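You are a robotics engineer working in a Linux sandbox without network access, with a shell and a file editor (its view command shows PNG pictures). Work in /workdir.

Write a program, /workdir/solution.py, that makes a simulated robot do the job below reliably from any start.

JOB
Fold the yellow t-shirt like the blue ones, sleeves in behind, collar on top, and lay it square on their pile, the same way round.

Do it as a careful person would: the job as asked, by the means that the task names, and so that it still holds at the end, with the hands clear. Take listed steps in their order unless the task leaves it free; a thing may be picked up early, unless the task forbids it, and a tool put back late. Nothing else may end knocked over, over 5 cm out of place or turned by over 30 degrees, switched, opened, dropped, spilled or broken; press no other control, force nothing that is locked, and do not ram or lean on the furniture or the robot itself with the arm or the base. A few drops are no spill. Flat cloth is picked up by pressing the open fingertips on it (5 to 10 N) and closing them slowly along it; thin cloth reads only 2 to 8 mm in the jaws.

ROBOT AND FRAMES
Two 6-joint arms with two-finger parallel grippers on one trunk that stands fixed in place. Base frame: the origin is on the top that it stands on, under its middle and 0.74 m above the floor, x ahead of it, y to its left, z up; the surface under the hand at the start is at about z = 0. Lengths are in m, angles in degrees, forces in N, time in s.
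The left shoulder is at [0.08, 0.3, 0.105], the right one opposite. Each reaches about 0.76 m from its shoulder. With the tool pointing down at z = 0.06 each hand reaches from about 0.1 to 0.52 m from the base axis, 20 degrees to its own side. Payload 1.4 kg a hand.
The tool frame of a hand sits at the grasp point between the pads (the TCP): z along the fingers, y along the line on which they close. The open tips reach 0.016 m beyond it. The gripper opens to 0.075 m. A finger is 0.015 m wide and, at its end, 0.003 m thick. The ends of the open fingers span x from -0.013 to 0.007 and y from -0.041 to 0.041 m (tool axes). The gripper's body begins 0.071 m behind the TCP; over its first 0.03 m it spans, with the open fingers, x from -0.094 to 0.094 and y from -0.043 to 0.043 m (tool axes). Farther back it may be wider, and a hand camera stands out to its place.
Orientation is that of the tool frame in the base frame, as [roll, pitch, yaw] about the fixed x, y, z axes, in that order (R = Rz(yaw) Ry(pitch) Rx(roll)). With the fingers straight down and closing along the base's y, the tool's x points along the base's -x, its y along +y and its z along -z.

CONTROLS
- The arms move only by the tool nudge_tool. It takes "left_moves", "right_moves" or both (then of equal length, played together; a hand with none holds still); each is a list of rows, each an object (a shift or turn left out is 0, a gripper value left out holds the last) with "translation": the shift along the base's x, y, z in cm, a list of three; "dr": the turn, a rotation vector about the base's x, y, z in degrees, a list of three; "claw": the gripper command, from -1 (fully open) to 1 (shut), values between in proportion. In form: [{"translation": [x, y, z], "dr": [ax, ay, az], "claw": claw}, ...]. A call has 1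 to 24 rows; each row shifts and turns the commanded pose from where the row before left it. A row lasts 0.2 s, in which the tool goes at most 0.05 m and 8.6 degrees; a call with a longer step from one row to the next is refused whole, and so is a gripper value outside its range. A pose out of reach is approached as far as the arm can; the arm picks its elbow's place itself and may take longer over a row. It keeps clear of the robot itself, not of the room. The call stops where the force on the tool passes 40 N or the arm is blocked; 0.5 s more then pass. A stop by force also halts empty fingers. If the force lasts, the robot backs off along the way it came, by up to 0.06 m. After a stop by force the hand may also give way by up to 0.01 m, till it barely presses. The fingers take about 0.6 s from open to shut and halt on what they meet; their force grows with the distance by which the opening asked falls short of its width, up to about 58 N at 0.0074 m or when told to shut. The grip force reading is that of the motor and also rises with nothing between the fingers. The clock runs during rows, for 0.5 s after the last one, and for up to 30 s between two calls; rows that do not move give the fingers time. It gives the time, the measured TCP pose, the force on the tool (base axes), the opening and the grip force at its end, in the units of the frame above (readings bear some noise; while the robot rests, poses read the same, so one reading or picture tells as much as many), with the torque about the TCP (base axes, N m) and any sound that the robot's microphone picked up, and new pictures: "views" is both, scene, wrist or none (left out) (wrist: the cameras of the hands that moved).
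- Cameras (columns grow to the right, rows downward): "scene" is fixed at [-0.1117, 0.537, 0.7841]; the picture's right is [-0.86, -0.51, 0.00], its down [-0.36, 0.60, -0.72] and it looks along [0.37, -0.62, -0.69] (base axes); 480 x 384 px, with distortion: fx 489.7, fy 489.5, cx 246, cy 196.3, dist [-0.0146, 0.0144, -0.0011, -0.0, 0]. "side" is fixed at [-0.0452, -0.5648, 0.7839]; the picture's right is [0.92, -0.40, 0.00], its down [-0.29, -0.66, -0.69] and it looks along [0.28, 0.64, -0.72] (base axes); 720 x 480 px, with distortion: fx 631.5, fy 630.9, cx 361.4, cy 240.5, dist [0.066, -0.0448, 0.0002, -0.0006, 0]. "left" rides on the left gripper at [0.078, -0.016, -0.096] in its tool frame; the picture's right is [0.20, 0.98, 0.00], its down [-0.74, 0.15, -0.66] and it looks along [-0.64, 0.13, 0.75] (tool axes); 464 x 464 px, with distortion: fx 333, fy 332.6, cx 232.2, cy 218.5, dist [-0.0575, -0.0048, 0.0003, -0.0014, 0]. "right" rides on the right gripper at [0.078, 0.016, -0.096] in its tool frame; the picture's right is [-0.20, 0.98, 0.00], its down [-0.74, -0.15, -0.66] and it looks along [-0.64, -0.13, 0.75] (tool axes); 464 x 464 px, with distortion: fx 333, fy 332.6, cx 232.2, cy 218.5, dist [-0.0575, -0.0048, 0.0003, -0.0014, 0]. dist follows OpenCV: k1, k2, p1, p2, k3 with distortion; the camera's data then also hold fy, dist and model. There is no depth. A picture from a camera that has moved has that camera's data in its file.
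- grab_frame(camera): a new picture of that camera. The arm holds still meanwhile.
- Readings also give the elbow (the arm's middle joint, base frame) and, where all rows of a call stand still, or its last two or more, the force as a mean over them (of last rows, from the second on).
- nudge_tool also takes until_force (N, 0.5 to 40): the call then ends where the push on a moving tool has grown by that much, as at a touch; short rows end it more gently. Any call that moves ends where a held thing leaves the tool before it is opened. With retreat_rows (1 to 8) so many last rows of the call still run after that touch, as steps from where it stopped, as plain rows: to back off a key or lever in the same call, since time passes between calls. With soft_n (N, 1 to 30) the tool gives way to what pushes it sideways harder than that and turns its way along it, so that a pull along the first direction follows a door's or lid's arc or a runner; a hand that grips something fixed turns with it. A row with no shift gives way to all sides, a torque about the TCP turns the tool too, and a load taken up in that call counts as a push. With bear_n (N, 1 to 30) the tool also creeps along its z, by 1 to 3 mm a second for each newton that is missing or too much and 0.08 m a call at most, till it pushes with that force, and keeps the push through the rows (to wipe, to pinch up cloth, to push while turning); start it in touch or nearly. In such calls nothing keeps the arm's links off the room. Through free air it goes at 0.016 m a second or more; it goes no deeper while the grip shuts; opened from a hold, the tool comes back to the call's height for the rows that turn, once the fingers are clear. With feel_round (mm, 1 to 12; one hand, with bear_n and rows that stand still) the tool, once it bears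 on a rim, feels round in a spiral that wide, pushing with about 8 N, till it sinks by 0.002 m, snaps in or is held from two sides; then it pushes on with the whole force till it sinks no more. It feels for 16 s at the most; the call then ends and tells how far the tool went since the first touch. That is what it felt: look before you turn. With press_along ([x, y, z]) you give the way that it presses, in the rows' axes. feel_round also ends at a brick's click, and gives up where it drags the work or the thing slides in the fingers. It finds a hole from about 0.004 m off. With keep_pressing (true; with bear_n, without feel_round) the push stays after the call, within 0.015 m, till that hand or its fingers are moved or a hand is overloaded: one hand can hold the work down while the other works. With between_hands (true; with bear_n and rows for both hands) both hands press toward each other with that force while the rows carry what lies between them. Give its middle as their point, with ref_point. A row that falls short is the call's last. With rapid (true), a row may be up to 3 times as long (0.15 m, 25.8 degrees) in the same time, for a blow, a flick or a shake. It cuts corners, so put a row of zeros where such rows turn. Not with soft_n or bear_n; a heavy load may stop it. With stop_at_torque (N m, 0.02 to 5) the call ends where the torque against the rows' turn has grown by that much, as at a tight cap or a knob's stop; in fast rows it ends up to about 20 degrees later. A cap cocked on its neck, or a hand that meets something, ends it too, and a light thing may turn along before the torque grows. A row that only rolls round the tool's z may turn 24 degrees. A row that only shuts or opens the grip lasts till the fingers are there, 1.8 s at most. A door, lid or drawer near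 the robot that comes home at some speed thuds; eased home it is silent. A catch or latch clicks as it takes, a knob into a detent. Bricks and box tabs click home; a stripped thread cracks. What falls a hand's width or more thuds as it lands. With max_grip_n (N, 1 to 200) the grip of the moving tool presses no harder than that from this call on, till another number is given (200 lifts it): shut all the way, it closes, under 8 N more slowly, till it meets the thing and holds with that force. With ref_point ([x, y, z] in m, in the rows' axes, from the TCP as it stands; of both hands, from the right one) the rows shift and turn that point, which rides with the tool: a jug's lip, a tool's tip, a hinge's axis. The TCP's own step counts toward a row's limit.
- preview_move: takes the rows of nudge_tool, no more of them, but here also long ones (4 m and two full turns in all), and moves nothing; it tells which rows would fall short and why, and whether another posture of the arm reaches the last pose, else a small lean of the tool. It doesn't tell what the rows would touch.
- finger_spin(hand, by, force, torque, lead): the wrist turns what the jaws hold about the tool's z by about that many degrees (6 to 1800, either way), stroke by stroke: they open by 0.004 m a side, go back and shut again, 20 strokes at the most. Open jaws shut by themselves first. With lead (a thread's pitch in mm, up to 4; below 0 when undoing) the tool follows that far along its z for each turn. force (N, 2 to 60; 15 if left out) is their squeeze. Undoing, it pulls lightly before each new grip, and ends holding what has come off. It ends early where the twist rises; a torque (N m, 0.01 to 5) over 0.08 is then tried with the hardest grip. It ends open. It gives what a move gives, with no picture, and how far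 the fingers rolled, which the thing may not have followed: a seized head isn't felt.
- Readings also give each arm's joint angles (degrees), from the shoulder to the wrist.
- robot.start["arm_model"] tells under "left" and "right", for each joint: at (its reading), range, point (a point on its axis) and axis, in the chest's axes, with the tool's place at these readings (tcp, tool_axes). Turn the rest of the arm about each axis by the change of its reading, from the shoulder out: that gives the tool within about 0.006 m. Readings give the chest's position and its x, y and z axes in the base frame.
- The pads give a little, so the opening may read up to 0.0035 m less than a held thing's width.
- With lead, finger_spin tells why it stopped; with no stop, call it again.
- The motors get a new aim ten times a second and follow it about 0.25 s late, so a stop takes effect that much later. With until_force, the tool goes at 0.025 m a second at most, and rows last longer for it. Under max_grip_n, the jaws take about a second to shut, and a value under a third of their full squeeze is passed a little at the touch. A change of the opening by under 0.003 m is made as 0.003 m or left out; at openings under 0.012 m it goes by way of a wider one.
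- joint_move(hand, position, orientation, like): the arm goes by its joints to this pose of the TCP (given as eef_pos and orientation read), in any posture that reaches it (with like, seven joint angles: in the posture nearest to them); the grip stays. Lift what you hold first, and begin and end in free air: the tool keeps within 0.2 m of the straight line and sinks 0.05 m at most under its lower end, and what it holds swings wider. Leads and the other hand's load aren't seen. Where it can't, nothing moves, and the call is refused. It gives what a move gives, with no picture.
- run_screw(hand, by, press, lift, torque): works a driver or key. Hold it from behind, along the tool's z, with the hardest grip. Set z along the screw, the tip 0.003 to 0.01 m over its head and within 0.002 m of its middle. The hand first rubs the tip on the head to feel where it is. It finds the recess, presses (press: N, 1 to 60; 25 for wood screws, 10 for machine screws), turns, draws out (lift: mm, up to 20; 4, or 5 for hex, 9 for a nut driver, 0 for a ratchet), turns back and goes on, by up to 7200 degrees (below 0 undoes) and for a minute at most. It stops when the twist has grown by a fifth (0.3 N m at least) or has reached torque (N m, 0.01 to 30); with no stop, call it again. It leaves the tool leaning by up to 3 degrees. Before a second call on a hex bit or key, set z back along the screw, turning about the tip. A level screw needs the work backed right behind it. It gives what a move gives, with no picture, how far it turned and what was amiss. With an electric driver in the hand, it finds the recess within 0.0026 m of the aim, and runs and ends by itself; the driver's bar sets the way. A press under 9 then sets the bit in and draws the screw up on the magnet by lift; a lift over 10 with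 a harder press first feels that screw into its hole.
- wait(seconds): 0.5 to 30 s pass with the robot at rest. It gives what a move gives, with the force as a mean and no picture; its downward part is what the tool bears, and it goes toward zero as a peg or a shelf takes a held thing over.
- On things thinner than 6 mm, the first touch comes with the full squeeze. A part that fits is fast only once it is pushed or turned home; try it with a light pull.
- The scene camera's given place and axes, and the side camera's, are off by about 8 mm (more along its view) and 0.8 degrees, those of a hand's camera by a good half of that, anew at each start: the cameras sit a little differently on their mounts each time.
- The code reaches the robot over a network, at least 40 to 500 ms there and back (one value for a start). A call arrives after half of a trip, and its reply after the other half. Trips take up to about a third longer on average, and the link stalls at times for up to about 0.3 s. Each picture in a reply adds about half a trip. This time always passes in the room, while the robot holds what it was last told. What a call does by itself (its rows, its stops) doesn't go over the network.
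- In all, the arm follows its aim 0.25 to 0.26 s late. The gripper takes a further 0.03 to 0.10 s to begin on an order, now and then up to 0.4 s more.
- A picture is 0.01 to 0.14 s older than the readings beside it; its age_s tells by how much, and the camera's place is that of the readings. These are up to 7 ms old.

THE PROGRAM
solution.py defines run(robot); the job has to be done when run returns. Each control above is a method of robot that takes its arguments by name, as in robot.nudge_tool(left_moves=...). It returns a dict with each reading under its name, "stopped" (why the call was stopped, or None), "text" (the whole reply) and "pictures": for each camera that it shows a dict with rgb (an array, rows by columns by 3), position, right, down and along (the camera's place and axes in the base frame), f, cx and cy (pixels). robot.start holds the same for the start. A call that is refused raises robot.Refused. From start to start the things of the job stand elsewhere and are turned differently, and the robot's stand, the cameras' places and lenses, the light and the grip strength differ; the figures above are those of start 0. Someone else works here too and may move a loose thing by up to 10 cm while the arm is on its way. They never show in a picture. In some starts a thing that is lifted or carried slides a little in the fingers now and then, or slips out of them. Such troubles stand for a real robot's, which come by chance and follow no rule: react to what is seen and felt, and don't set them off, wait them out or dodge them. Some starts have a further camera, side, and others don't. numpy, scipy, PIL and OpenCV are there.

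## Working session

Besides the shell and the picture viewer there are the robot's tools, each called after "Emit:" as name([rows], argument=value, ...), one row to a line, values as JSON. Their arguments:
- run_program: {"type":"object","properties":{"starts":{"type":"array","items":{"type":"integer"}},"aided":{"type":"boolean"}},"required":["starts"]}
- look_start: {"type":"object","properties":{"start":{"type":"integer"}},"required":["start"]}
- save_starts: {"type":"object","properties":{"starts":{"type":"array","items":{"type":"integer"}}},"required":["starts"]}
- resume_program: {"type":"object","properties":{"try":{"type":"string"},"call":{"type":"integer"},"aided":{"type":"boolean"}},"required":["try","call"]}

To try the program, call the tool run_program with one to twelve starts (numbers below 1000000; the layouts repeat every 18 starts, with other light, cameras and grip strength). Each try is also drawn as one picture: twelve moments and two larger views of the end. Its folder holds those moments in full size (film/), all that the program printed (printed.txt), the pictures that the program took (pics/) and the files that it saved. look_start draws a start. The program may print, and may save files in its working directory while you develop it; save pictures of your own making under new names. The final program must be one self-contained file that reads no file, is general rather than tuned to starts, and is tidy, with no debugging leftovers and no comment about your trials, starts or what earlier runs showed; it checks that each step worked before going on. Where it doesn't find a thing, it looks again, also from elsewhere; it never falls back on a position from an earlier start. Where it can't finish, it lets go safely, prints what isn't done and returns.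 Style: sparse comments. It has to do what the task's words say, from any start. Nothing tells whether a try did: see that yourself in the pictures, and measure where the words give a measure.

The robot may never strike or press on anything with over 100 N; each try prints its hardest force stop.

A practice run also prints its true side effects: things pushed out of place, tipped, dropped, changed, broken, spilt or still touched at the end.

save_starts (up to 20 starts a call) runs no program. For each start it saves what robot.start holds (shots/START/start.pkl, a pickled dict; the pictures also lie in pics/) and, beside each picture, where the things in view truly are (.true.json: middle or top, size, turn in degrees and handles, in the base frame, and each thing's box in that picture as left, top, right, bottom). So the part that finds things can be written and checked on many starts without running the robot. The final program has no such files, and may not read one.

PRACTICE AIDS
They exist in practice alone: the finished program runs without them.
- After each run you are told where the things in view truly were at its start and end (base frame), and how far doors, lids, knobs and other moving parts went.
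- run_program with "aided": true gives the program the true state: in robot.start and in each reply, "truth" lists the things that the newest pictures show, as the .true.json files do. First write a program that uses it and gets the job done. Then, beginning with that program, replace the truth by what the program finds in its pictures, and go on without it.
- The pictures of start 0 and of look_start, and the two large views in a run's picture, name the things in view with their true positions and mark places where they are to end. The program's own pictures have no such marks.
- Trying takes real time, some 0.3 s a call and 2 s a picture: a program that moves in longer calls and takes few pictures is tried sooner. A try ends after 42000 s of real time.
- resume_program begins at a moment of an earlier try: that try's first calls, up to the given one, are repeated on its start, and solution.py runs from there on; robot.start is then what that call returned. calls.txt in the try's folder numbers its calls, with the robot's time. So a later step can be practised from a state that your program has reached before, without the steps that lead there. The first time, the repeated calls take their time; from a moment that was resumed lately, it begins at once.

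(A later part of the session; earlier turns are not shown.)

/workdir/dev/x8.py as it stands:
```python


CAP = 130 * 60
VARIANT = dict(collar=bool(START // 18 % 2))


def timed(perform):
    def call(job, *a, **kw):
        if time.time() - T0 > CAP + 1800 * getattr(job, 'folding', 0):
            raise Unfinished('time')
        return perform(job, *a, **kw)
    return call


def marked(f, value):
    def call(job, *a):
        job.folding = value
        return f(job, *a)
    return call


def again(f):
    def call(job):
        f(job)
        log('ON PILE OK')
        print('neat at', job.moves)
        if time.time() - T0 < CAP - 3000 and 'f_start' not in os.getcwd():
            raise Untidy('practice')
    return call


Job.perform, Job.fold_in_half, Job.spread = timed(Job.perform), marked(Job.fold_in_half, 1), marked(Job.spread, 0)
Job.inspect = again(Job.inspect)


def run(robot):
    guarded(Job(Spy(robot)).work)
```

View /workdir/v/a.png

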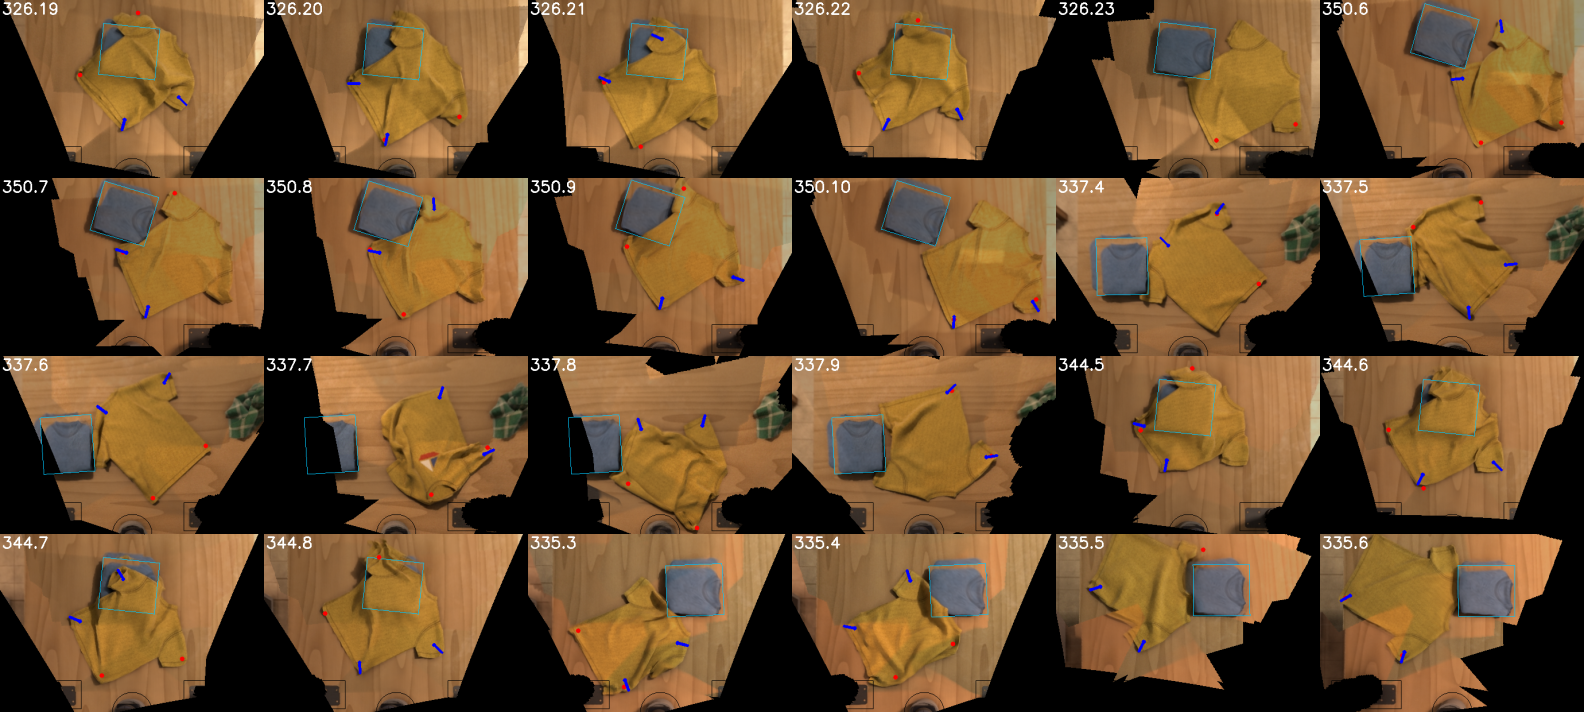

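```bash
cd /workdir; wc -l src/*.py dev/x8.py dev/common.py; cat src/g_job.py
```

```text
   163 src/a_kin.py
   304 src/b_plan.py
   341 src/c_cam.py
   267 src/d_rig.py
   223 src/e_shirt.py
   185 src/f_room.py
   514 src/g_job.py
    37 dev/x8.py
    46 dev/common.py
  2080 total


# The job: spread the t-shirt face down, fold in both sides, fold it in half and lay it on the pile.

MOST_MOVES = 90


class Untidy(Exception):
    """The cloth doesn't lie as the next step needs it, so it has to be spread anew."""


def assignments(grasps, *later):
    """The ways to share the grasps among the hands, the easiest first."""
    stations = [([g.held for g in grasps], [g.inward for g in grasps]), *later]
    costs = {hands: sum(holding_cost(hands, *s) for s in stations)
             + sum(dist(g.held, foot(h)[:2]) for h, g in zip(hands, grasps)) for hands in choices(len(grasps))}
    return [{h: grasps[hands.index(h)] for h in HANDS if h in hands}
            for hands in sorted(costs, key=costs.get) if costs[hands] < min(costs.values()) + 20]


def expected_pair(frame, apart, deeper=0., wider=0.):
    return [Grasp(frame((x, deeper)), frame.v, wider=wider) for x in (-apart / 2, apart / 2)]


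def expected_tips(shirt, s):
    return [Grasp(shirt(own), unit(shirt.direction(inward - (.6 * s, 0)))) for own, inward in (POINTS['hem', s], POINTS['cuff', s])]


def side_by_side(pair, costs):
    """The ways to share a pair of grasps among the hands, the easier first."""
    return [dict(zip(HANDS, pair[::s])) for cost, s in sorted(zip(costs, (1, -1))) if cost < 250]


def sliding_path(grasps, shift, turn, pivot):
    return [{h: (at(pivot + t * shift + rotated(g.pinched - pivot, t * turn), z), rotated(g.inward, t * turn))
             for h, g in grasps.items()} for t, z in zip((.25, .5, .75, 1), (.022, .022, .022, .012))]


class Job:
    def __init__(self, robot):
        self.rig = Rig(robot)
        self.room = self.shape = self.grasps = self.kept = None
        self.place = np.array([.3, 0])
        self.anchors, self.released, self.shunned = [], [], []
        self.moves = self.misses = self.drapes = self.lays = self.repeats = self.pulls = 0

    def observe(self, radius=.28, *heights):
        rig = self.rig
        views = rig.look(dist(GRID, self.place) < radius)
        for _ in range(6):
            shape = Shape(rig, views, *heights)
            if shape.area < .01:
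                region = rig.table
            elif len(views) == 2:
                region = shape.depth > -.04
            elif shape.hidden.sum() > 25 and len(views) < 8:
                region = morph(shape.hidden, cv2.MORPH_DILATE, .025)
            else:
                break
            views += rig.look(region, views)
        else:
            raise Unfinished('the yellow t-shirt was not found')
        if self.follow_pile(views):
            shape = Shape(rig, views, *heights)
        self.shape, self.place = shape, shape.middle
        shape.deeper = .006 * min(self.misses, 2)
        shape.shun(self.shunned)
        note(self, views, shape)

    def follow_pile(self, views):
        """Measures the pile anew if enough of it shows, and looks again if it seems to have been moved."""
        rig = self.rig
        for again in (True, False):
            seen = Pile(views, rig.table, rig.pile)
            astray = (seen.mask & (abs(rig.pile.outside(GRID) - .085) < .05)).sum() * CELL ** 2 > .001
            log('PILE score %.2f' % seen.score, 'astray' * bool(astray), 'moved', rig.pile.frame.own(seen.middle), 'turn %.0f' % np.degrees(wrap(angle(seen.way) - angle(rig.pile.way))))
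            if seen.score < .22 and not astray:
                return False
            if not again or seen.apart(rig.pile) < .02:
                break
            views = views + rig.look(np.minimum(seen.outside(GRID), rig.pile.outside(GRID)) < .04, views)
        rig.pile = seen
        if seen.apart(self.room.pile) > .02:
            self.room = Room(rig)
        return True

    def feasible(self, options, release):
        """The hands, path and postures of the first option that the arms can reach."""
        for grasps, path in options:
            Q = self.rig.plan(grasps, path, release)
            if Q is not None:
                return grasps, path, Q
        return None

    def perform(self, plan, release=SWEEP, pace=.025, turn_back=False):
        """Carries out the plan, if there is one."""
        if plan is None:
            return False
        if self.moves >= MOST_MOVES:
            raise Unfinished('the t-shirt could not be folded neatly and stacked')
        self.grasps, path, Q = plan
        self.moves += 1
        self.kept = self.rig.handle(self.grasps, Q, release, pace, turn_back)
        if self.kept is None:
            self.misses += 1
            self.shunned += [g.edge for g in self.grasps.values()] * (self.misses > 1)
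        else:
            self.misses, self.shunned = 0, []
            self.released = [path[-1][h][0][:2] for h in self.kept]
        return True

    def act(self, options, release=SWEEP, **manner):
        return self.perform(self.feasible(options, release), release, **manner)

    def leeway(self):
        """A factor on all tolerances, which grows as the moves run out."""
        return 1 + hinge(self.moves / MOST_MOVES - .5)

    def shuns(self, grasps):
        return sum(dist(g.edge, p) < .03 for g in grasps for p in self.shunned)

    # Spreading.

    def laying_path(self, grasps, span, length, frame):
        """Lifts the cloth till it hangs free, then draws it down onto the table."""
        held = [g.held for g in grasps.values()]
        middle, half = np.mean(held, 0), (held[0] - held[-1]) / 2
        turn, jaws, twists = laying_turns(grasps, frame)
        start = frame((0, length + .02))
        top, low = length + .03 + .6 * self.rig.ground(start, .06), .05 + self.rig.ground(middle)
        stops = [(middle + (start - middle) * t ** 1.5, low + (top - low) * min(1, 1.25 * t), t)
                 for t in np.linspace(0, 1, 6)[1:]]
        stops += [(start + (frame((0, .045)) - start) * t, top + (.035 - top) * t, 1) for t in np.linspace(0, 1, 6)[1:]]
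        slant, path = -span / 2 * (frame.u @ frame.v) * at(frame.v, 1), []
        for m, z, t in stops:
            arm = at(heading(angle(half) + turn * t) * (dist(half, 0) * (1 - t) + span / 2 * t)) + t * min(z / .15, 1) * slant
            path.append({h: (at(m, z) + SIDE[h] * arm, rotated(g.inward, twists[h] * t)) for h, g in grasps.items()})
        return path + [{h: (at(frame((SIDE[h] * (span / 2 - .005 * (span > 0)), 0)), .01), jaws[h]) for h in grasps}]

    def lay(self, grasps, span, length, frame):
        """Lays the cloth down in this frame, if the arms can reach."""
        if not self.act([(grasps, self.laying_path(grasps, span, length, frame))], pace=.04):
            return False
        if self.kept and length > .2:
            self.place, self.pulls = frame((0, length / 2)), 0
        if self.kept is not None:
            self.drapes = self.drapes + 1 if len(grasps) == len(self.kept) == 1 else 0
        return True

    def lay_out(self, grasps, span, length):
        """Lays the cloth where both hands can get at its corners."""
        frames = lay_frames()
        cost = self.room.floor(frames, lattice(max(.17, .85 * span), .01, length))
        cost += 1.5 * dist(frames((0, length / 2)), (.27, 0))
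        pairs = [[(s * (span / 2 + .02), 0), (s * .115, .275)] for s in (1, -1)] if span else [[(0, 0), (0, length)]]
        for pair in pairs:
            cost += easiest(([frames(p) for p in pair], [None] * 2))
            cost += sum(self.room.crowding(frames(p), .08) for p in pair) / 4 / len(pairs)
        log('LAY', 'span %.3f cost %.1f' % (span, cost.min()))
        return any(self.lay(hands, span, length, frames[i]) for hands in assignments(grasps)
                   for i in best_frames(frames, cost + laying_cost(frames, hands, span, length), 25))

    def pinching_cost(self, found):
        grasps = [g for g, _, _ in found]
        return easiest(([g.held for g in grasps], [g.inward for g in grasps])) + 10 * self.shuns(grasps) + sum(
            doubt + 30 * self.rig.hazard(g.edge, g.inward) ** 2
            + (2 + 3 * self.lays) * any(dist(g.edge, p) < .06 for p in self.released) for g, _, doubt in found)

    def just_held(self, found):
        return all(any(dist(g.edge, p) < .06 for p in self.released) for g, _, _ in found)

    def hang_by_side(self, lie, insistence):
        """Hangs the t-shirt from one side's hem corner and cuff, and lays it down, face down if it can."""
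        sites, plans, slant = self.room.sites, [], heading(np.radians((17, 17, 14.5, 19.5)[self.lays % 4]))
        for s in (1, -1):
            found = [lie.grasp((name, s)) for name in ('hem', 'cuff')]
            again = all(found) and self.just_held(found)
            if not all(found) or again and self.repeats:
                continue
            (first, hem, _), (second, cuff, _) = found
            span, base = dist(hem, cuff) + .025, self.room.costs - self.room.costs.min() + self.pinching_cost(found) + 15 * again
            for (awkward, grasps), flip in product(zip((0, 12), assignments([first, second])), (1, -1)):
                shirts = Frame(sites.origin, flip * sites.u, sites.v)
                line = unit(cuff - hem) * (1 if grasps['left'] is second else -1)
                frames = Frame(shirts((hem + cuff) / 2), shirts.direction(line), shirts.direction(slant * (-s, 1)))
                cost = base + awkward + laying_cost(frames, grasps, span, .41) + insistence * (flip * lie.face() > 0)
                plans += [(cost[i], grasps, span, frames[i], [(p, shirts[i](p)) for p in (hem, cuff)], again, sites[i], flip)
                          for i in best_frames(frames, cost, 60)]
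        for cost, grasps, span, frame, anchors, again, site, flip in sorted(plans, key=lambda plan: plan[0])[:12]:
            log('SIDE LAY cost %.1f span %.3f face' % (cost, span), lie.face(), 'then', flip * lie.face(), *[a[0] for a in anchors], 'site', site(CENTRE), np.degrees(angle(site.v)).round(), 'slant %.1f again %d' % (np.degrees(angle(slant)), again))
            if cost < 140 and self.lay(grasps, span, .41, frame):
                self.anchors, self.repeats = anchors * (self.kept == HANDS), again * (self.repeats + 1)
                return True
        self.repeats = 0
        return False

    def draw_out(self, lie, flat):
        """Lifts an edge of the outspread t-shirt, pulls it taut and draws the t-shirt a little way by it."""
        plans, shirt = [], lie.frame
        drag, aside, turn = (g.ravel() for g in np.meshgrid(np.arange(.03, .17, .02), (-.3, 0, .3), np.linspace(-1.5, 1.5, 5)))
        for names, out in EDGES:
            found = [lie.grasp(name, .3) for name in names]
            if not all(found):
                continue
            (first, a, _), (second, b, _) = found
            middle, far, span = (a + b) / 2, CENTRE - .12 * out, dist(a, b) + .022
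            pulls = drag[:, None] * (shirt.direction(out) + aside[:, None] * shirt.direction(across(out)))
            edges = upright(lie.place(far) + shirt.direction(middle - far) + pulls, rotated(shirt.v, turn * drag))
            shirts = upright(edges(-middle), edges.v)
            gain = sum(np.clip(lie.lack(name), 0, 1.6) ** 2 for name in names) + (1 - lie.size) @ abs(out) / .06
            base = (np.minimum(*self.room.folding_costs(shirts)) - self.room.costs.min()) / (1 if flat else 2)
            base += (30 * self.just_held(found) - 25 * gain) * (not flat)
            base += self.pinching_cost([(g, p, 0) for g, p, _ in found]) + drag * (150 + 200 * abs(aside) + 50 * abs(turn))
            for awkward, grasps in zip((0, 12), assignments([first, second])):
                line = unit(b - a) * (1 if grasps['left'] is second else -1)
                frames = Frame(edges.origin, edges.direction(line), edges.direction(-out))
                cost = base + awkward + laying_cost(frames, grasps, span, .14)
                plans += [(cost[i], grasps, span, frames[i], shirts[i](CENTRE), names, gain, drag[i], aside[i], turn[i]) for i in best_frames(frames, cost, 40)]
        for cost, grasps, span, frame, place, names, *more in sorted(plans, key=lambda plan: plan[0])[:5]:
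            log('PULL cost %.1f span %.3f' % (cost, span), names[1], 'gain, drag, aside, turn', np.array(more))
            if cost < (90 if flat else 65 if lie.roughness() < 1.7 else 40) and self.lay(grasps, span, .14, frame):
                self.place = place
                return True
        return False

    def hang_by_pair(self, lie):
        """Hangs the t-shirt from two known points, such that one side's hem corner and cuff come to lie free."""
        options = []
        for found in combinations([g for g in map(lie.grasp, POINTS) if g], 2):
            (first, a, _), (second, b, _) = found
            normal = across(unit(b - a))
            free = max(min(exposure(POINTS[name, s][0], normal, (a - CENTRE) @ normal) for name in ('hem', 'cuff'))
                       for s in (1, -1))
            cost = self.pinching_cost(found) + 12 * self.just_held(found)
            if dist(a, b) > .22 and free > .012 and cost < 25:
                length = abs((OUTLINE - a) @ normal).max()
                options.append((cost - 100 * min(free, .05), [first, second], min(dist(a, b) + .015, .43), length))
        log('PAIR', len(options))
        return any(self.lay_out(*option[1:]) for option in sorted(options, key=lambda o: o[0])[:2])

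    def hang_by_tips(self):
        """The end that hangs lowest is a corner, and what hangs lowest from a corner is the one opposite."""
        shape, released = self.shape, self.released
        cost = .3 * shape.bluntness + .004 * np.minimum(*(reach_cost(h, shape.rim) for h in HANDS))
        if len(released) == 1:
            ends = [shape.grasp(cost + s * dist(shape.rim, released[0])) for s in (1, -1)]
            length = dist(ends[0].edge, ends[1].edge)
            log('TIPS', 'length %.3f' % length)
            if length > (.35 if self.drapes > 1 else .395) and self.pinching_cost([(g, 0, 0) for g in ends]) < 30:
                if self.lay_out(ends, min(length - .003, .43), .27):
                    return True
            if self.drapes < 3:
                cost = cost - dist(shape.rim, released[0])
            else:
                released, self.drapes = [g.edge for g in ends], 0
        if len(released) == 2:
            aside = abs((shape.rim - released[0]) @ across(unit(released[1] - released[0])))
            cost = cost - aside + sum(hinge(.12 - dist(shape.rim, p)) for p in released)
        cost = cost + 10 * (self.rig.hazard(shape.rim, shape.inward) >= 1)
        for _ in range(6):
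            grasp = shape.grasp(cost)
            if cost.min() < 5 and self.lay_out([grasp], 0, .44):
                return True
            cost = cost + (dist(shape.rim, grasp.edge) < .05)
        return False

    def hang_by_middle(self):
        """Picks the cloth up with both fingers on it, which leaves what lies under it in place."""
        rig, points = self.rig, self.shape.points
        cost = .003 * np.minimum(*(reach_cost(h, points) for h in HANDS)) - lookup(self.shape.depth, points)
        p = points[(cost + hinge(.04 - abs(rig.pile.outside(points)))).argmin()]
        level = rig.ground(p) - .006 * (1 + min(self.misses, 2))
        log('MIDDLE')
        return any(self.lay_out([Grasp(p - .009 * d, d, level, 0)], 0, .4) for d in (across(unit(p)), unit(p)))

    def spread(self):
        """Works on till the t-shirt lies flat and face down where it can be folded."""
        self.lays, self.pulls, roughness = 0, 0, np.inf
        while True:
            lie, self.anchors = Lie(self.shape, self.anchors), []
            log('LIE area %.3f error %.1f flap %.2f wrinkles %.0f rough %.2f size' % (self.shape.area, 1000 * lie.error, lie.flap, 1000 * self.shape.wrinkles, lie.roughness()), lie.size, 'at', lie.frame(CENTRE), np.degrees(angle(lie.frame.v)).round(), 'print', self.shape.print is not None, 'face', lie.face())
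            roughness, before = lie.roughness(), roughness
            flat, known = roughness < self.leeway() + .05 * hinge(self.lays - 1), lie.known and self.lays < 6
            outspread = lie.face() < 0 and lie.unfolded and self.shape.area > .093
            first = outspread and flat and self.first_side(lie)
            if first:
                return lie, first
            if known and outspread and self.pulls < (5 if roughness < before else 3) and self.draw_out(lie, flat):
                self.pulls += self.kept is not None
            elif known and self.hang_by_side(lie, 80 if roughness < 1.3 else 20 + 15 * self.lays):
                self.lays += self.kept is not None
            elif known and self.hang_by_pair(lie):
                self.lays += self.lays > 0
            elif self.hang_by_tips() or self.hang_by_middle():
                self.lays = min(self.lays, 2)
            else:
                raise Unfinished('the yellow t-shirt is out of reach')
            self.observe()

    # Folding.

    def folding_path(self, grasps, on, normal, height, arch):
        """Takes the grasped points over a line to their mirror images."""
        path = []
        for t in np.linspace(0, 1, 7)[1:]:
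            path.append({})
            for h, g in grasps.items():
                d, goal = (g.held - on) @ normal, mirrored(g.inward, 0, normal)
                jaws = rotated(g.inward, t * wrap(angle(goal) - angle(g.inward), np.pi)) if t < 1 else goal
                z = self.rig.ground(g.held) * (1 - t) + height + arch * d * np.sin(np.pi * t)
                path[-1][h] = at(g.held - t * (2 * d + g.slack) * normal, z), jaws
        return path

    def side_tips(self, shirt, size, s, first=True):
        """Pinches at the hem corner and cuff of one side, as far as they lie beyond the line of its fold."""
        tips = []
        for name, out in (('hem', (s * .85, -.53)), ('cuff', (s * .96, .27))):
            own, inward = POINTS[name, s]
            g = self.shape.grasp_tip(shirt(own * size), shirt.direction(out), .055, -.6 * s * shirt.u)
            g.slack = first * .6 * np.clip(s * (own + BITE * inward - shirt.own(g.held))[0], 0, .03)
            tips += [g] * bool(s * shirt.own(g.edge)[0] > FOLD + (.02 if first else .03))
        return tips

    def side_options(self, shirt, s, tips, second):
        hem, collar = CREASES[second]
        on, normal = shirt((s * hem, 0)), unit(shirt.direction((s * STRIP, hem - collar)))
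        ends = [mirrored(g.held, on, normal) for g in tips], [mirrored(g.inward, 0, normal) for g in tips]
        return ((hands, self.folding_path(hands, on, normal, .011 + .007 * second, .9)) for hands in assignments(tips, ends))

    def towing_options(self, how, pair):
        for grasps in side_by_side(pair(how.towed, PAIR), self.room.towing_costs(how)):
            yield grasps, sliding_path(grasps, -abs(how.shift) * how.towed.v, 0, how.towed.origin)

    def doubling_options(self, how, pair):
        for grasps in side_by_side(pair(how.collar, PAIR, .006), self.room.doubling_costs(how)):
            yield grasps, self.folding_path(grasps, how.collar((0, how.line)), -how.collar.v, .022, .7)

    def halving_plan(self, strip, length, pair):
        """The easiest way to fold the strip in half such that the pile can be reached afterwards, and its first move."""
        ways = [Halving(strip, length, shift) for shift in Halving.SHIFTS]
        for how in sorted(ways, key=self.room.halving_cost)[:6]:
            log('HALVING %.2f cost %.0f' % (how.shift, self.room.halving_cost(how)))
            plan = (self.feasible(self.carrying_options(how.packet, PACKET[1], expected_pair), WITHDRAW)
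                    and self.feasible(self.doubling_options(how, expected_pair if how.shift else pair), WITHDRAW))
            if plan and how.shift:
                plan = self.feasible(self.towing_options(how, pair), WITHDRAW)
            if plan:
                return how, plan
        return None, None

    def first_side(self, lie):
        """The side to fold in first, best the one last held; 0 if the t-shirt can't be folded from where it lies."""
        shirt = lie.frame
        held = min((1, -1), key=lambda s: min((dist(shirt((s * .15, .15)), p) for p in self.released), default=0))
        log('FOLDING COST', np.round(self.room.folding_costs(shirt)), 'held', held, 'best %.0f' % self.room.costs.min())
        for cost, s in sorted((cost + 8 * (s != held), s) for cost, s in zip(self.room.folding_costs(shirt), (1, -1))):
            tips = self.side_tips(shirt, lie.size, s)
            if cost < self.room.costs.min() + 55 + 15 * self.lays and len(tips) == 2:
                if self.feasible(self.side_options(shirt, s, tips, False), SWEEP):
                    return s
        self.room.avoid(shirt)
        return 0

    def can_fold(self, shirt, side):
        if side:
            return self.feasible(self.side_options(shirt, side, expected_tips(shirt, side), True), SWEEP)
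        return self.halving_plan(shirt, STRIP, expected_pair)[1]

    def slide(self, shirt, side, limit):
        """Draws the t-shirt to where the next fold costs less than the limit. Gives its new frame, or None."""
        for cost, how in sorted(self.room.slides(shirt, side), key=lambda option: option[0])[:6]:
            if cost < limit and self.can_fold(how.goal, side):
                log('SLIDE cost %.0f limit %.0f side %d by %d' % (cost, limit, side, how.s), shirt.own(shirt.origin + how.shift), 'turn %.2f' % how.turn)
                pair = self.shape.grasp_pair(side_edge(shirt, how.s), HOLDS)
                ends = [how.goal(shirt.own(g.held)) for g in pair], [how.goal.u] * 2
                options = ((hands, sliding_path(hands, how.shift, how.turn, shirt(CENTRE))) for hands in assignments(pair, ends))
                if self.act(options, WITHDRAW, turn_back=True):
                    log('SLID')
                    shirt = how.goal if self.kept == HANDS else shirt
                    self.place = shirt(CENTRE)
                    return shirt
        return None

    def follow(self, shirt, kept):
        """The t-shirt's frame, shifted so that a part of its rim that wasn't handled lies on the rim again."""
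        frames, moved = nearby(shirt(CENTRE), shirt.v, .04, .15)
        misfit = np.mean([np.log1p((lookup(self.shape.depth, frames(p - CENTRE)) / .006) ** 2) for p in kept], 0)
        best = (misfit + 4 * moved).argmin()
        log('FOLLOW', shirt.own(frames.origin[best]) - CENTRE, 'turn %.2f misfit %.2f' % (frames.v[best] @ shirt.u, misfit[best]))
        if misfit[best] > 1.2:
            raise Untidy('the t-shirt has shifted')
        return centred(frames.origin[best], frames.v[best])

    def fold_side(self, shirt, size, s, second):
        folds = 0
        for tries in range(7):
            tips, rim = self.side_tips(shirt, size, s, not folds), shirt.own(self.shape.rim[::5])
            if not tips:
                return shirt
            log('FOLD SIDE', s, [shirt.own(g.edge) for g in tips])
            plan = self.feasible(self.side_options(shirt, s, tips, second), SWEEP) if folds < 4 else None
            slid = second and not folds and self.slide(shirt, s, self.room.next_cost(shirt, s) - 25 * tries if plan else 250)
            if not slid:
                if not self.perform(plan):
                    break
                folds, rim = folds + (self.kept is not None), rim[s * rim[:, 0] < .05]
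            self.observe(.26, .008)
            shirt = self.follow(slid or shirt, rim)
        raise Untidy('a side is not folded in')

    def fold_in_half(self, way):
        for tries in range(7):
            box = Box(self.shape, way)
            log('BOX', box.size, 'filled %.2f jut %.3f crooked %.3f wrinkles %.0f' % (box.filled, box.jut, box.crooked, 1000 * self.shape.wrinkles), 'rough %.2f' % box.unevenness())
            if box.size[1] < .3:
                return Box(self.shape, -box.way)
            if box.unevenness() > self.leeway():
                break
            how, plan = self.halving_plan(box.frame, box.size[1], self.shape.grasp_pair)
            slid = self.slide(box.frame, 0, self.room.halving_cost(how) - 25 * tries if plan else 250)
            if not slid:
                if not self.perform(plan, WITHDRAW, turn_back=True):
                    break
                log('TOW' if how.shift else 'HALF')
                if self.kept:
                    self.place = box.middle + how.shift * box.way if how.shift else how.packet((0, PACKET[1] / 2))
            way = (slid or box.frame).v
            self.observe(.18, .014)
        raise Untidy('the t-shirt is not folded in half')

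    def fold(self, lie, first):
        shirt = self.fold_side(lie.frame, lie.size, first, False)
        shirt = self.fold_side(shirt, lie.size, -first, True)
        return self.fold_in_half(shirt.v)

    # Stacking.

    def carrying_path(self, grasps, end, target, length):
        """Peels one end up till the cloth hangs free, then draws it down onto the pile."""
        held = np.array([g.pinched for g in grasps.values()])
        ends = np.array([target(end.own(p)) for p in held])
        turn, middle, last = swing(held[0] - held[1], ends[0] - ends[1]), held.mean(0), ends.mean(0)
        top, hang = Pile.HEIGHT, length - .011 - end.own(middle)[1]
        lifted, start, high = middle + .8 * hang * end.v, last + (hang + .035) * target.v, top + hang + .035
        stops = [(middle + (lifted - middle) * t ** 1.3, .02 + (high - .02) * t, 0) for t in (.25, .5, .75, 1)]
        stops += [(lifted + (start - lifted) * t, high, t) for t in (.2, .4, .6, .8, .96, 1)]
        stops += [(last + (v + .005) * target.v, top + v, 1) for v in np.linspace(hang + .02, .045, 4)]
        path = [{h: (at(m + rotated(p - middle, turn * t), z), rotated(end.v, turn * t)) for h, p in zip(grasps, held)}
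                for m, z, t in stops]
        return path + [{h: (at(p, top + .018), target.v) for h, p in zip(grasps, ends)}]

    def carrying_options(self, packet, length, pair, collar_cost=0):
        """By the collar end the hands hold every layer shut; by the folded edge the shoulders may open a little."""
        ways = [(cost + collar * collar_cost, collar, s) for collar in (True, False)
                for s, cost in zip((1, -1), self.room.carrying_costs(packet, length, collar))]
        for (cost, collar, s), apart in product(sorted(ways)[:3], (PAIR, PAIR - .006)):
            end, target = (end_of(frame, length, collar) for frame in (packet, self.rig.pile.berth(length + .012 * collar - .004 * (not collar))))
            grasps = dict(zip(HANDS, pair(end, apart + .008 * (not collar), 0, .015 * collar)[::s]))
            for g in grasps.values():
                g.thickness = .004 if collar else g.thickness
            log('BY', 'collar' if collar else 'fold', s, 'cost %.0f' % cost)
            if cost < 250:
                yield grasps, self.carrying_path(grasps, end, target, length)

    def carry(self, box):
        """Takes the folded cloth to the pile, if it is neat."""
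        rig = self.rig
        for _ in range(5):
            report(self, box)
            if box.roughness(PACKET - (.016, 0)) > 1.6 * self.leeway():
                break
            collar_cost = 250 * (box.collar_fault() > self.leeway()) + 70 * self.misses
            region = rig.pile.outside(GRID) < .05
            views = rig.look(region)
            self.follow_pile(views + rig.look(region, views))
            log('CARRY')
            options = self.carrying_options(box.frame, box.size[1], self.shape.grasp_pair, collar_cost)
            if not self.act(options, WITHDRAW, turn_back=True):
                break
            if self.kept == HANDS:
                return
            self.observe(.16, .014)
            box = Box(self.shape, box.way)
        raise Untidy('the folded t-shirt was not brought to the pile')

    def inspect(self):
        """Checks that the cloth lies neatly and square on the pile."""
        self.place = self.rig.pile.middle
        self.observe(.15, .01, .066)
        pile = self.rig.pile
        box = Box(self.shape, pile.way)
        turn = abs(wrap(angle(box.way) - angle(pile.way)))
        edges = abs(pile.frame.own(box.middle)) + abs(box.size * (1 + .5 * turn) - PACKET) / 2
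        faults = (edges.max() / .022, turn / .17, pile.outside(self.shape.rim).max() / .022, box.roughness(PACKET),
                  box.collar_fault())
        report(self, box, 'mis %.2f' % max(faults), np.round(faults, 2))
        if max(faults) > self.leeway():
            raise Untidy('the folded t-shirt does not lie neatly on the pile')

    def work(self):
        shape = Shape(self.rig, self.rig.survey())
        self.room, self.place = Room(self.rig), shape.middle if shape.area else self.place
        self.observe(.2)
        while True:
            try:
                self.carry(self.fold(*self.spread()))
                return self.inspect()
            except Untidy as why:
                log('UNTIDY', why)
                self.moves += 1
                if self.moves > MOST_MOVES - 10:
                    raise Unfinished(why)
                self.released, self.drapes = [], 0
                self.observe(.22)
```

```bash
cd /workdir; cat src/f_room.py
```

```text
# Choosing where on the table to work.

FOLD, STRIP, LAP, HOLDS = .083, .37, .01, .28
PACKET = np.array([.172, .189])
# Half the strip's width at the hem and at the collar, for the side folded first and for the other one.
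CREASES = (.085, .082), (.083, .077)
SITES = np.stack(np.meshgrid(np.arange(.14, .58, .015), np.arange(-.39, .4, .015), indexing='ij'), -1)


def lay_frames():
    """Every way to lay a held edge down: its middle, its direction from right to left, and the way the cloth trails."""
    x, y, a, s = (g.ravel() for g in np.meshgrid(np.arange(.06, .6, .02), np.arange(-.44, .45, .02),
                                                 np.radians(np.arange(-30, 211, 10)), (1, -1)))
    return Frame(np.c_[x, y], heading(a), s[:, None] * across(heading(a)))


def best_frames(frames, cost, within):
    """The cheapest frames, each clearly apart from those before it."""
    limit, cost = cost.min() + within, cost.copy()
    for _ in range(5):
        i = cost.argmin()
        if cost[i] < limit:
            yield i
        cost[dist(frames.origin, frames.origin[i]) + .25 * dist(frames.v, frames.v[i]) < .08] = np.inf


def lattice(width, first, last):
    return list(product(np.linspace(-.5, .5, 5) * width, np.linspace(first, last, 7)))


def swing(start, end):
    """How far the line from the right hand to the left one turns without the arms crossing."""
    return wrap(angle(end) - np.pi / 2) - wrap(angle(start) - np.pi / 2)


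def laying_turns(grasps, frame):
    """How far the hands swing round each other in a lay, and for each the jaws' last direction and their turn."""
    two = len(grasps) == 2
    turn = swing(grasps['left'].held - grasps['right'].held, frame.u) if two else 0
    jaws = {h: unit(frame.direction((-.7 * SIDE[h] * two, 1))) for h in grasps}
    return turn, jaws, {h: turn + wrap(angle(jaws[h]) - angle(g.inward) - turn, np.pi) for h, g in grasps.items()}


def laying_cost(frames, grasps, span, length):
    turn, jaws, twists = laying_turns(grasps, frames)
    ends = {h: frames((SIDE[h] * span / 2, 0)) for h in grasps}
    starts = {h: p + (length + .02) * frames.v for h, p in ends.items()}
    cost = sum(holding_cost(tuple(grasps), [ends[h] - t * jaws[h] for h in grasps], jaws.values()) for t in (0, .04)) / 2
    for h, g in grasps.items():
        r = dist(starts[h], foot(h)[:2])
        cost += (hinge(r - .58) / .03) ** 2 + (hinge(.24 - r) / .03) ** 2 + (hinge(.07 - starts[h][:, 0]) / .03) ** 2
        cost += .3 * wrist_turn(h, g.held, g.inward, ends[h], twists[h])
    hanging = np.array([frames((t * span, length + .02)) for t in np.linspace(-.6, .6, 7)])
    cost += (hinge(.045 - np.minimum(dist(hanging, 0) - POLE[0, 3], gap_to_bases(at(hanging)) + .02).min(0)) / .008) ** 2
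    return cost + (crossing_cost(*starts.values()) + .3 * turn ** 2 if len(grasps) == 2 else 0)


def end_of(packet, length, collar):
    """The frame on a packet's collar end or on its folded edge, looking inward."""
    return upright(packet((0, length)), -packet.v) if collar else packet


def centred(place, v):
    return upright(place - CENTRE[1] * v, v)


def side_edge(shirt, s):
    """The frame on the middle of a side that has been folded in, looking inward."""
    return upright(shirt((s * FOLD, .18)), -s * shirt.u)


class Slide:
    """Drawing the t-shirt along the table by a side that has been folded in."""
    WAYS = list(product((.04, .08, .12, .16), (-.5, 0, .5), (-2, 0, 2)))

    def __init__(self, shirt, s, drag, aside, turn):
        self.s, self.shift, self.turn = s, drag * shirt.direction((s, aside)), drag * turn
        self.goal = centred(shirt(CENTRE) + self.shift, rotated(shirt.v, self.turn))
        self.effort = 18 + drag * (80 + 60 * abs(aside) + 20 * abs(turn))


class Halving:
    """Folding a strip's collar over onto its hem, after towing the strip along the table by one of its ends."""
    SHIFTS = .035 * np.arange(-7, 6)

    def __init__(self, strip, length, shift):
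        self.shift, self.line = shift, length / 2 + LAP
        self.towed = strip if shift < 0 else upright(strip((0, length)), -strip.v)
        self.collar = upright(strip((0, length + shift)), -strip.v)
        self.packet = upright(self.collar((0, self.line + .013)), -strip.v)


class Room:
    """How well each place suits the folding, given the table, what lies on it and the arms' reach."""

    def __init__(self, rig):
        self.pile, self.hazard = rig.pile, rig.hazard
        self.unfit = blur(600 * hinge(.01 - depth_in(rig.table)) + 25 * rig.ground(GRID, .015) / Pile.HEIGHT
                          + 40 * (TO_STAND < 0) + 150 * rig.clutter, 4)
        landing = {}
        for collar, s in product((True, False), (1, -1)):
            end = end_of(self.pile.berth(PACKET[1]), PACKET[1], collar)
            keys = {h: [key(at(end((-s * SIDE[h] * PAIR / 2, v)), z), end.v, SIDE_BY_SIDE[kind])
                        for v, z, kind in ((.2, .24, RELEASE), (.095, .14, LOOSE), (.015, .06, RELEASE))] for h in HANDS}
            landing[collar, s] = .4 * solve(rig, keys, close=True)[2] + 35 * (collar != VARIANT['collar'])
        self.landing = {how: min(cost - min(landing.values()), 100) for how, cost in landing.items()}
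        log('LANDING', np.round(list(landing.values())))
        ways = heading(np.arange(24) * np.pi / 12)[:, None, None] + 0 * SITES
        sites, self.ahead = centred(SITES, ways), {}
        for side in (0, 1, -1):
            cost = self.next_cost(sites, side)
            self.ahead[side] = {s: (cost + self.side_holding_cost(sites, s)).clip(0, 400) for s in (1, -1) if s != side}
        cost = np.minimum(*self.folding_costs(sites))
        cost = ndimage.gaussian_filter(cost.clip(0, cost.min() + 120), (.45, .8, .8), mode=('wrap', 'nearest', 'nearest'))
        self.sites, self.costs = (part[cost < cost.min() + 70] for part in (sites, cost))

    def avoid(self, shirt):
        self.costs += 20 * (dist(self.sites(CENTRE), shirt(CENTRE)) + .2 * dist(self.sites.v, shirt.v) < .06)

    def floor(self, frame, points):
        return np.mean([lookup(self.unfit, frame(p)) for p in points], 0)

    def crowding(self, p, room):
        return np.clip((room - self.pile.outside(p)) / .001, 0, 40)

    def folding_costs(self, shirt):
        """How hard it is to fold a t-shirt that lies in this frame and to bring it to the pile, for either side first."""
        uneven = sum(weight * self.floor(shirt, points) for weight, points in (
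            (1, along(OUTLINE, .08)), (1, OUTLINE[[0, 3, -1, -4]]), (3, lattice(.24, .02, .35))))
        return [uneven + self.side_cost(shirt, s) + self.rest_cost(shirt, -s) for s in (1, -1)]

    def side_cost(self, shirt, s):
        ends = [POINTS[name, s][0] - (s * .012, 0) for name in ('hem', 'cuff')]
        places, folded = [shirt(p) for p in ends], [shirt((2 * s * FOLD - u, v)) for u, v in ends]
        cost = sum(np.minimum(self.crowding(p, .06), 15 + hinge(self.pile.outside(p) + .035) / .001)
                   + 25 * self.hazard(p + .012 * s * shirt.u, -s * shirt.u) ** 2 for p in places)
        cost = cost + .8 * self.floor(shirt, lattice(.2, -.03, .4))
        return cost + easiest((places, [shirt.u] * 2), (folded, [shirt.u] * 2))

    def next_cost(self, shirt, side):
        """Cost of folding in the second side (for 0: of folding in half) without a slide, and of all that follows."""
        if side:
            return self.side_cost(shirt, side) + self.rest_cost(shirt, 0)
        cost = np.min([self.halving_cost(Halving(shirt, STRIP, shift)) for shift in Halving.SHIFTS], 0)
        return cost + .5 * self.floor(shirt, lattice(.2, -.03, .4))

    def rest_cost(self, shirt, side):
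        return np.min([self.next_cost(shirt, side)] + [cost for cost, _ in self.slides(shirt, side)], 0)

    def slides(self, shirt, side):
        """The slides that may come before the next fold, each with the cost of it and of all that follows."""
        for s, table in self.ahead[side].items():
            holding = self.side_holding_cost(shirt, s)
            for how in (Slide(shirt, s, *way) for way in Slide.WAYS):
                yield holding + how.effort + tabled(table, SITES, how.goal(CENTRE), how.goal.v), how

    def side_holding_cost(self, shirt, s):
        places = [side_edge(shirt, s)((u, .01)) for u in (-HOLDS / 2, HOLDS / 2)]
        return easiest((places, [shirt.u] * 2)) + sum(self.crowding(p, .06) for p in places)

    def pair_costs(self, end, *stations):
        """Costs of holding an end at places along the strip, with the left hand on the left and on the right."""
        cost = sum(self.crowding(end((u, v)), .045 if v else .055) for u in (-.07, .07) for v, _ in stations)
        return [cost + sum(weight * pair_cost(end((0, v + .012)), s * end.v) for v, weight in stations) for s in (1, -1)]

    def towing_costs(self, how):
        return self.pair_costs(how.towed, (0, 1), (-abs(how.shift), .3))

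    def doubling_costs(self, how):
        return self.pair_costs(how.collar, (0, 1), (how.line, .1), (2 * how.line - .025, .4))

    def carrying_costs(self, packet, length, collar):
        end, way = end_of(packet, length, collar), self.pile.way * (-1 if collar else 1)
        turns = {s: angle(s * way) - angle(s * end.v) for s in (1, -1)}
        return [cost + self.landing[collar, s] + 2 * turn ** 2 + (hinge(abs(turn) - 2.3) / .13) ** 2
                for (s, turn), cost in zip(turns.items(), self.pair_costs(end, (0, 1)))]

    def halving_cost(self, how):
        cost = np.minimum(*self.doubling_costs(how))
        cost = cost + np.min([self.carrying_costs(how.packet, PACKET[1], collar) for collar in (True, False)], (0, 1))
        if how.shift:
            cost = cost + 10 + 10 * (how.shift > 0) + 20 * abs(how.shift) + np.minimum(*self.towing_costs(how))
        return cost + 3 * self.floor(how.packet, lattice(.2, 0, .2))
```

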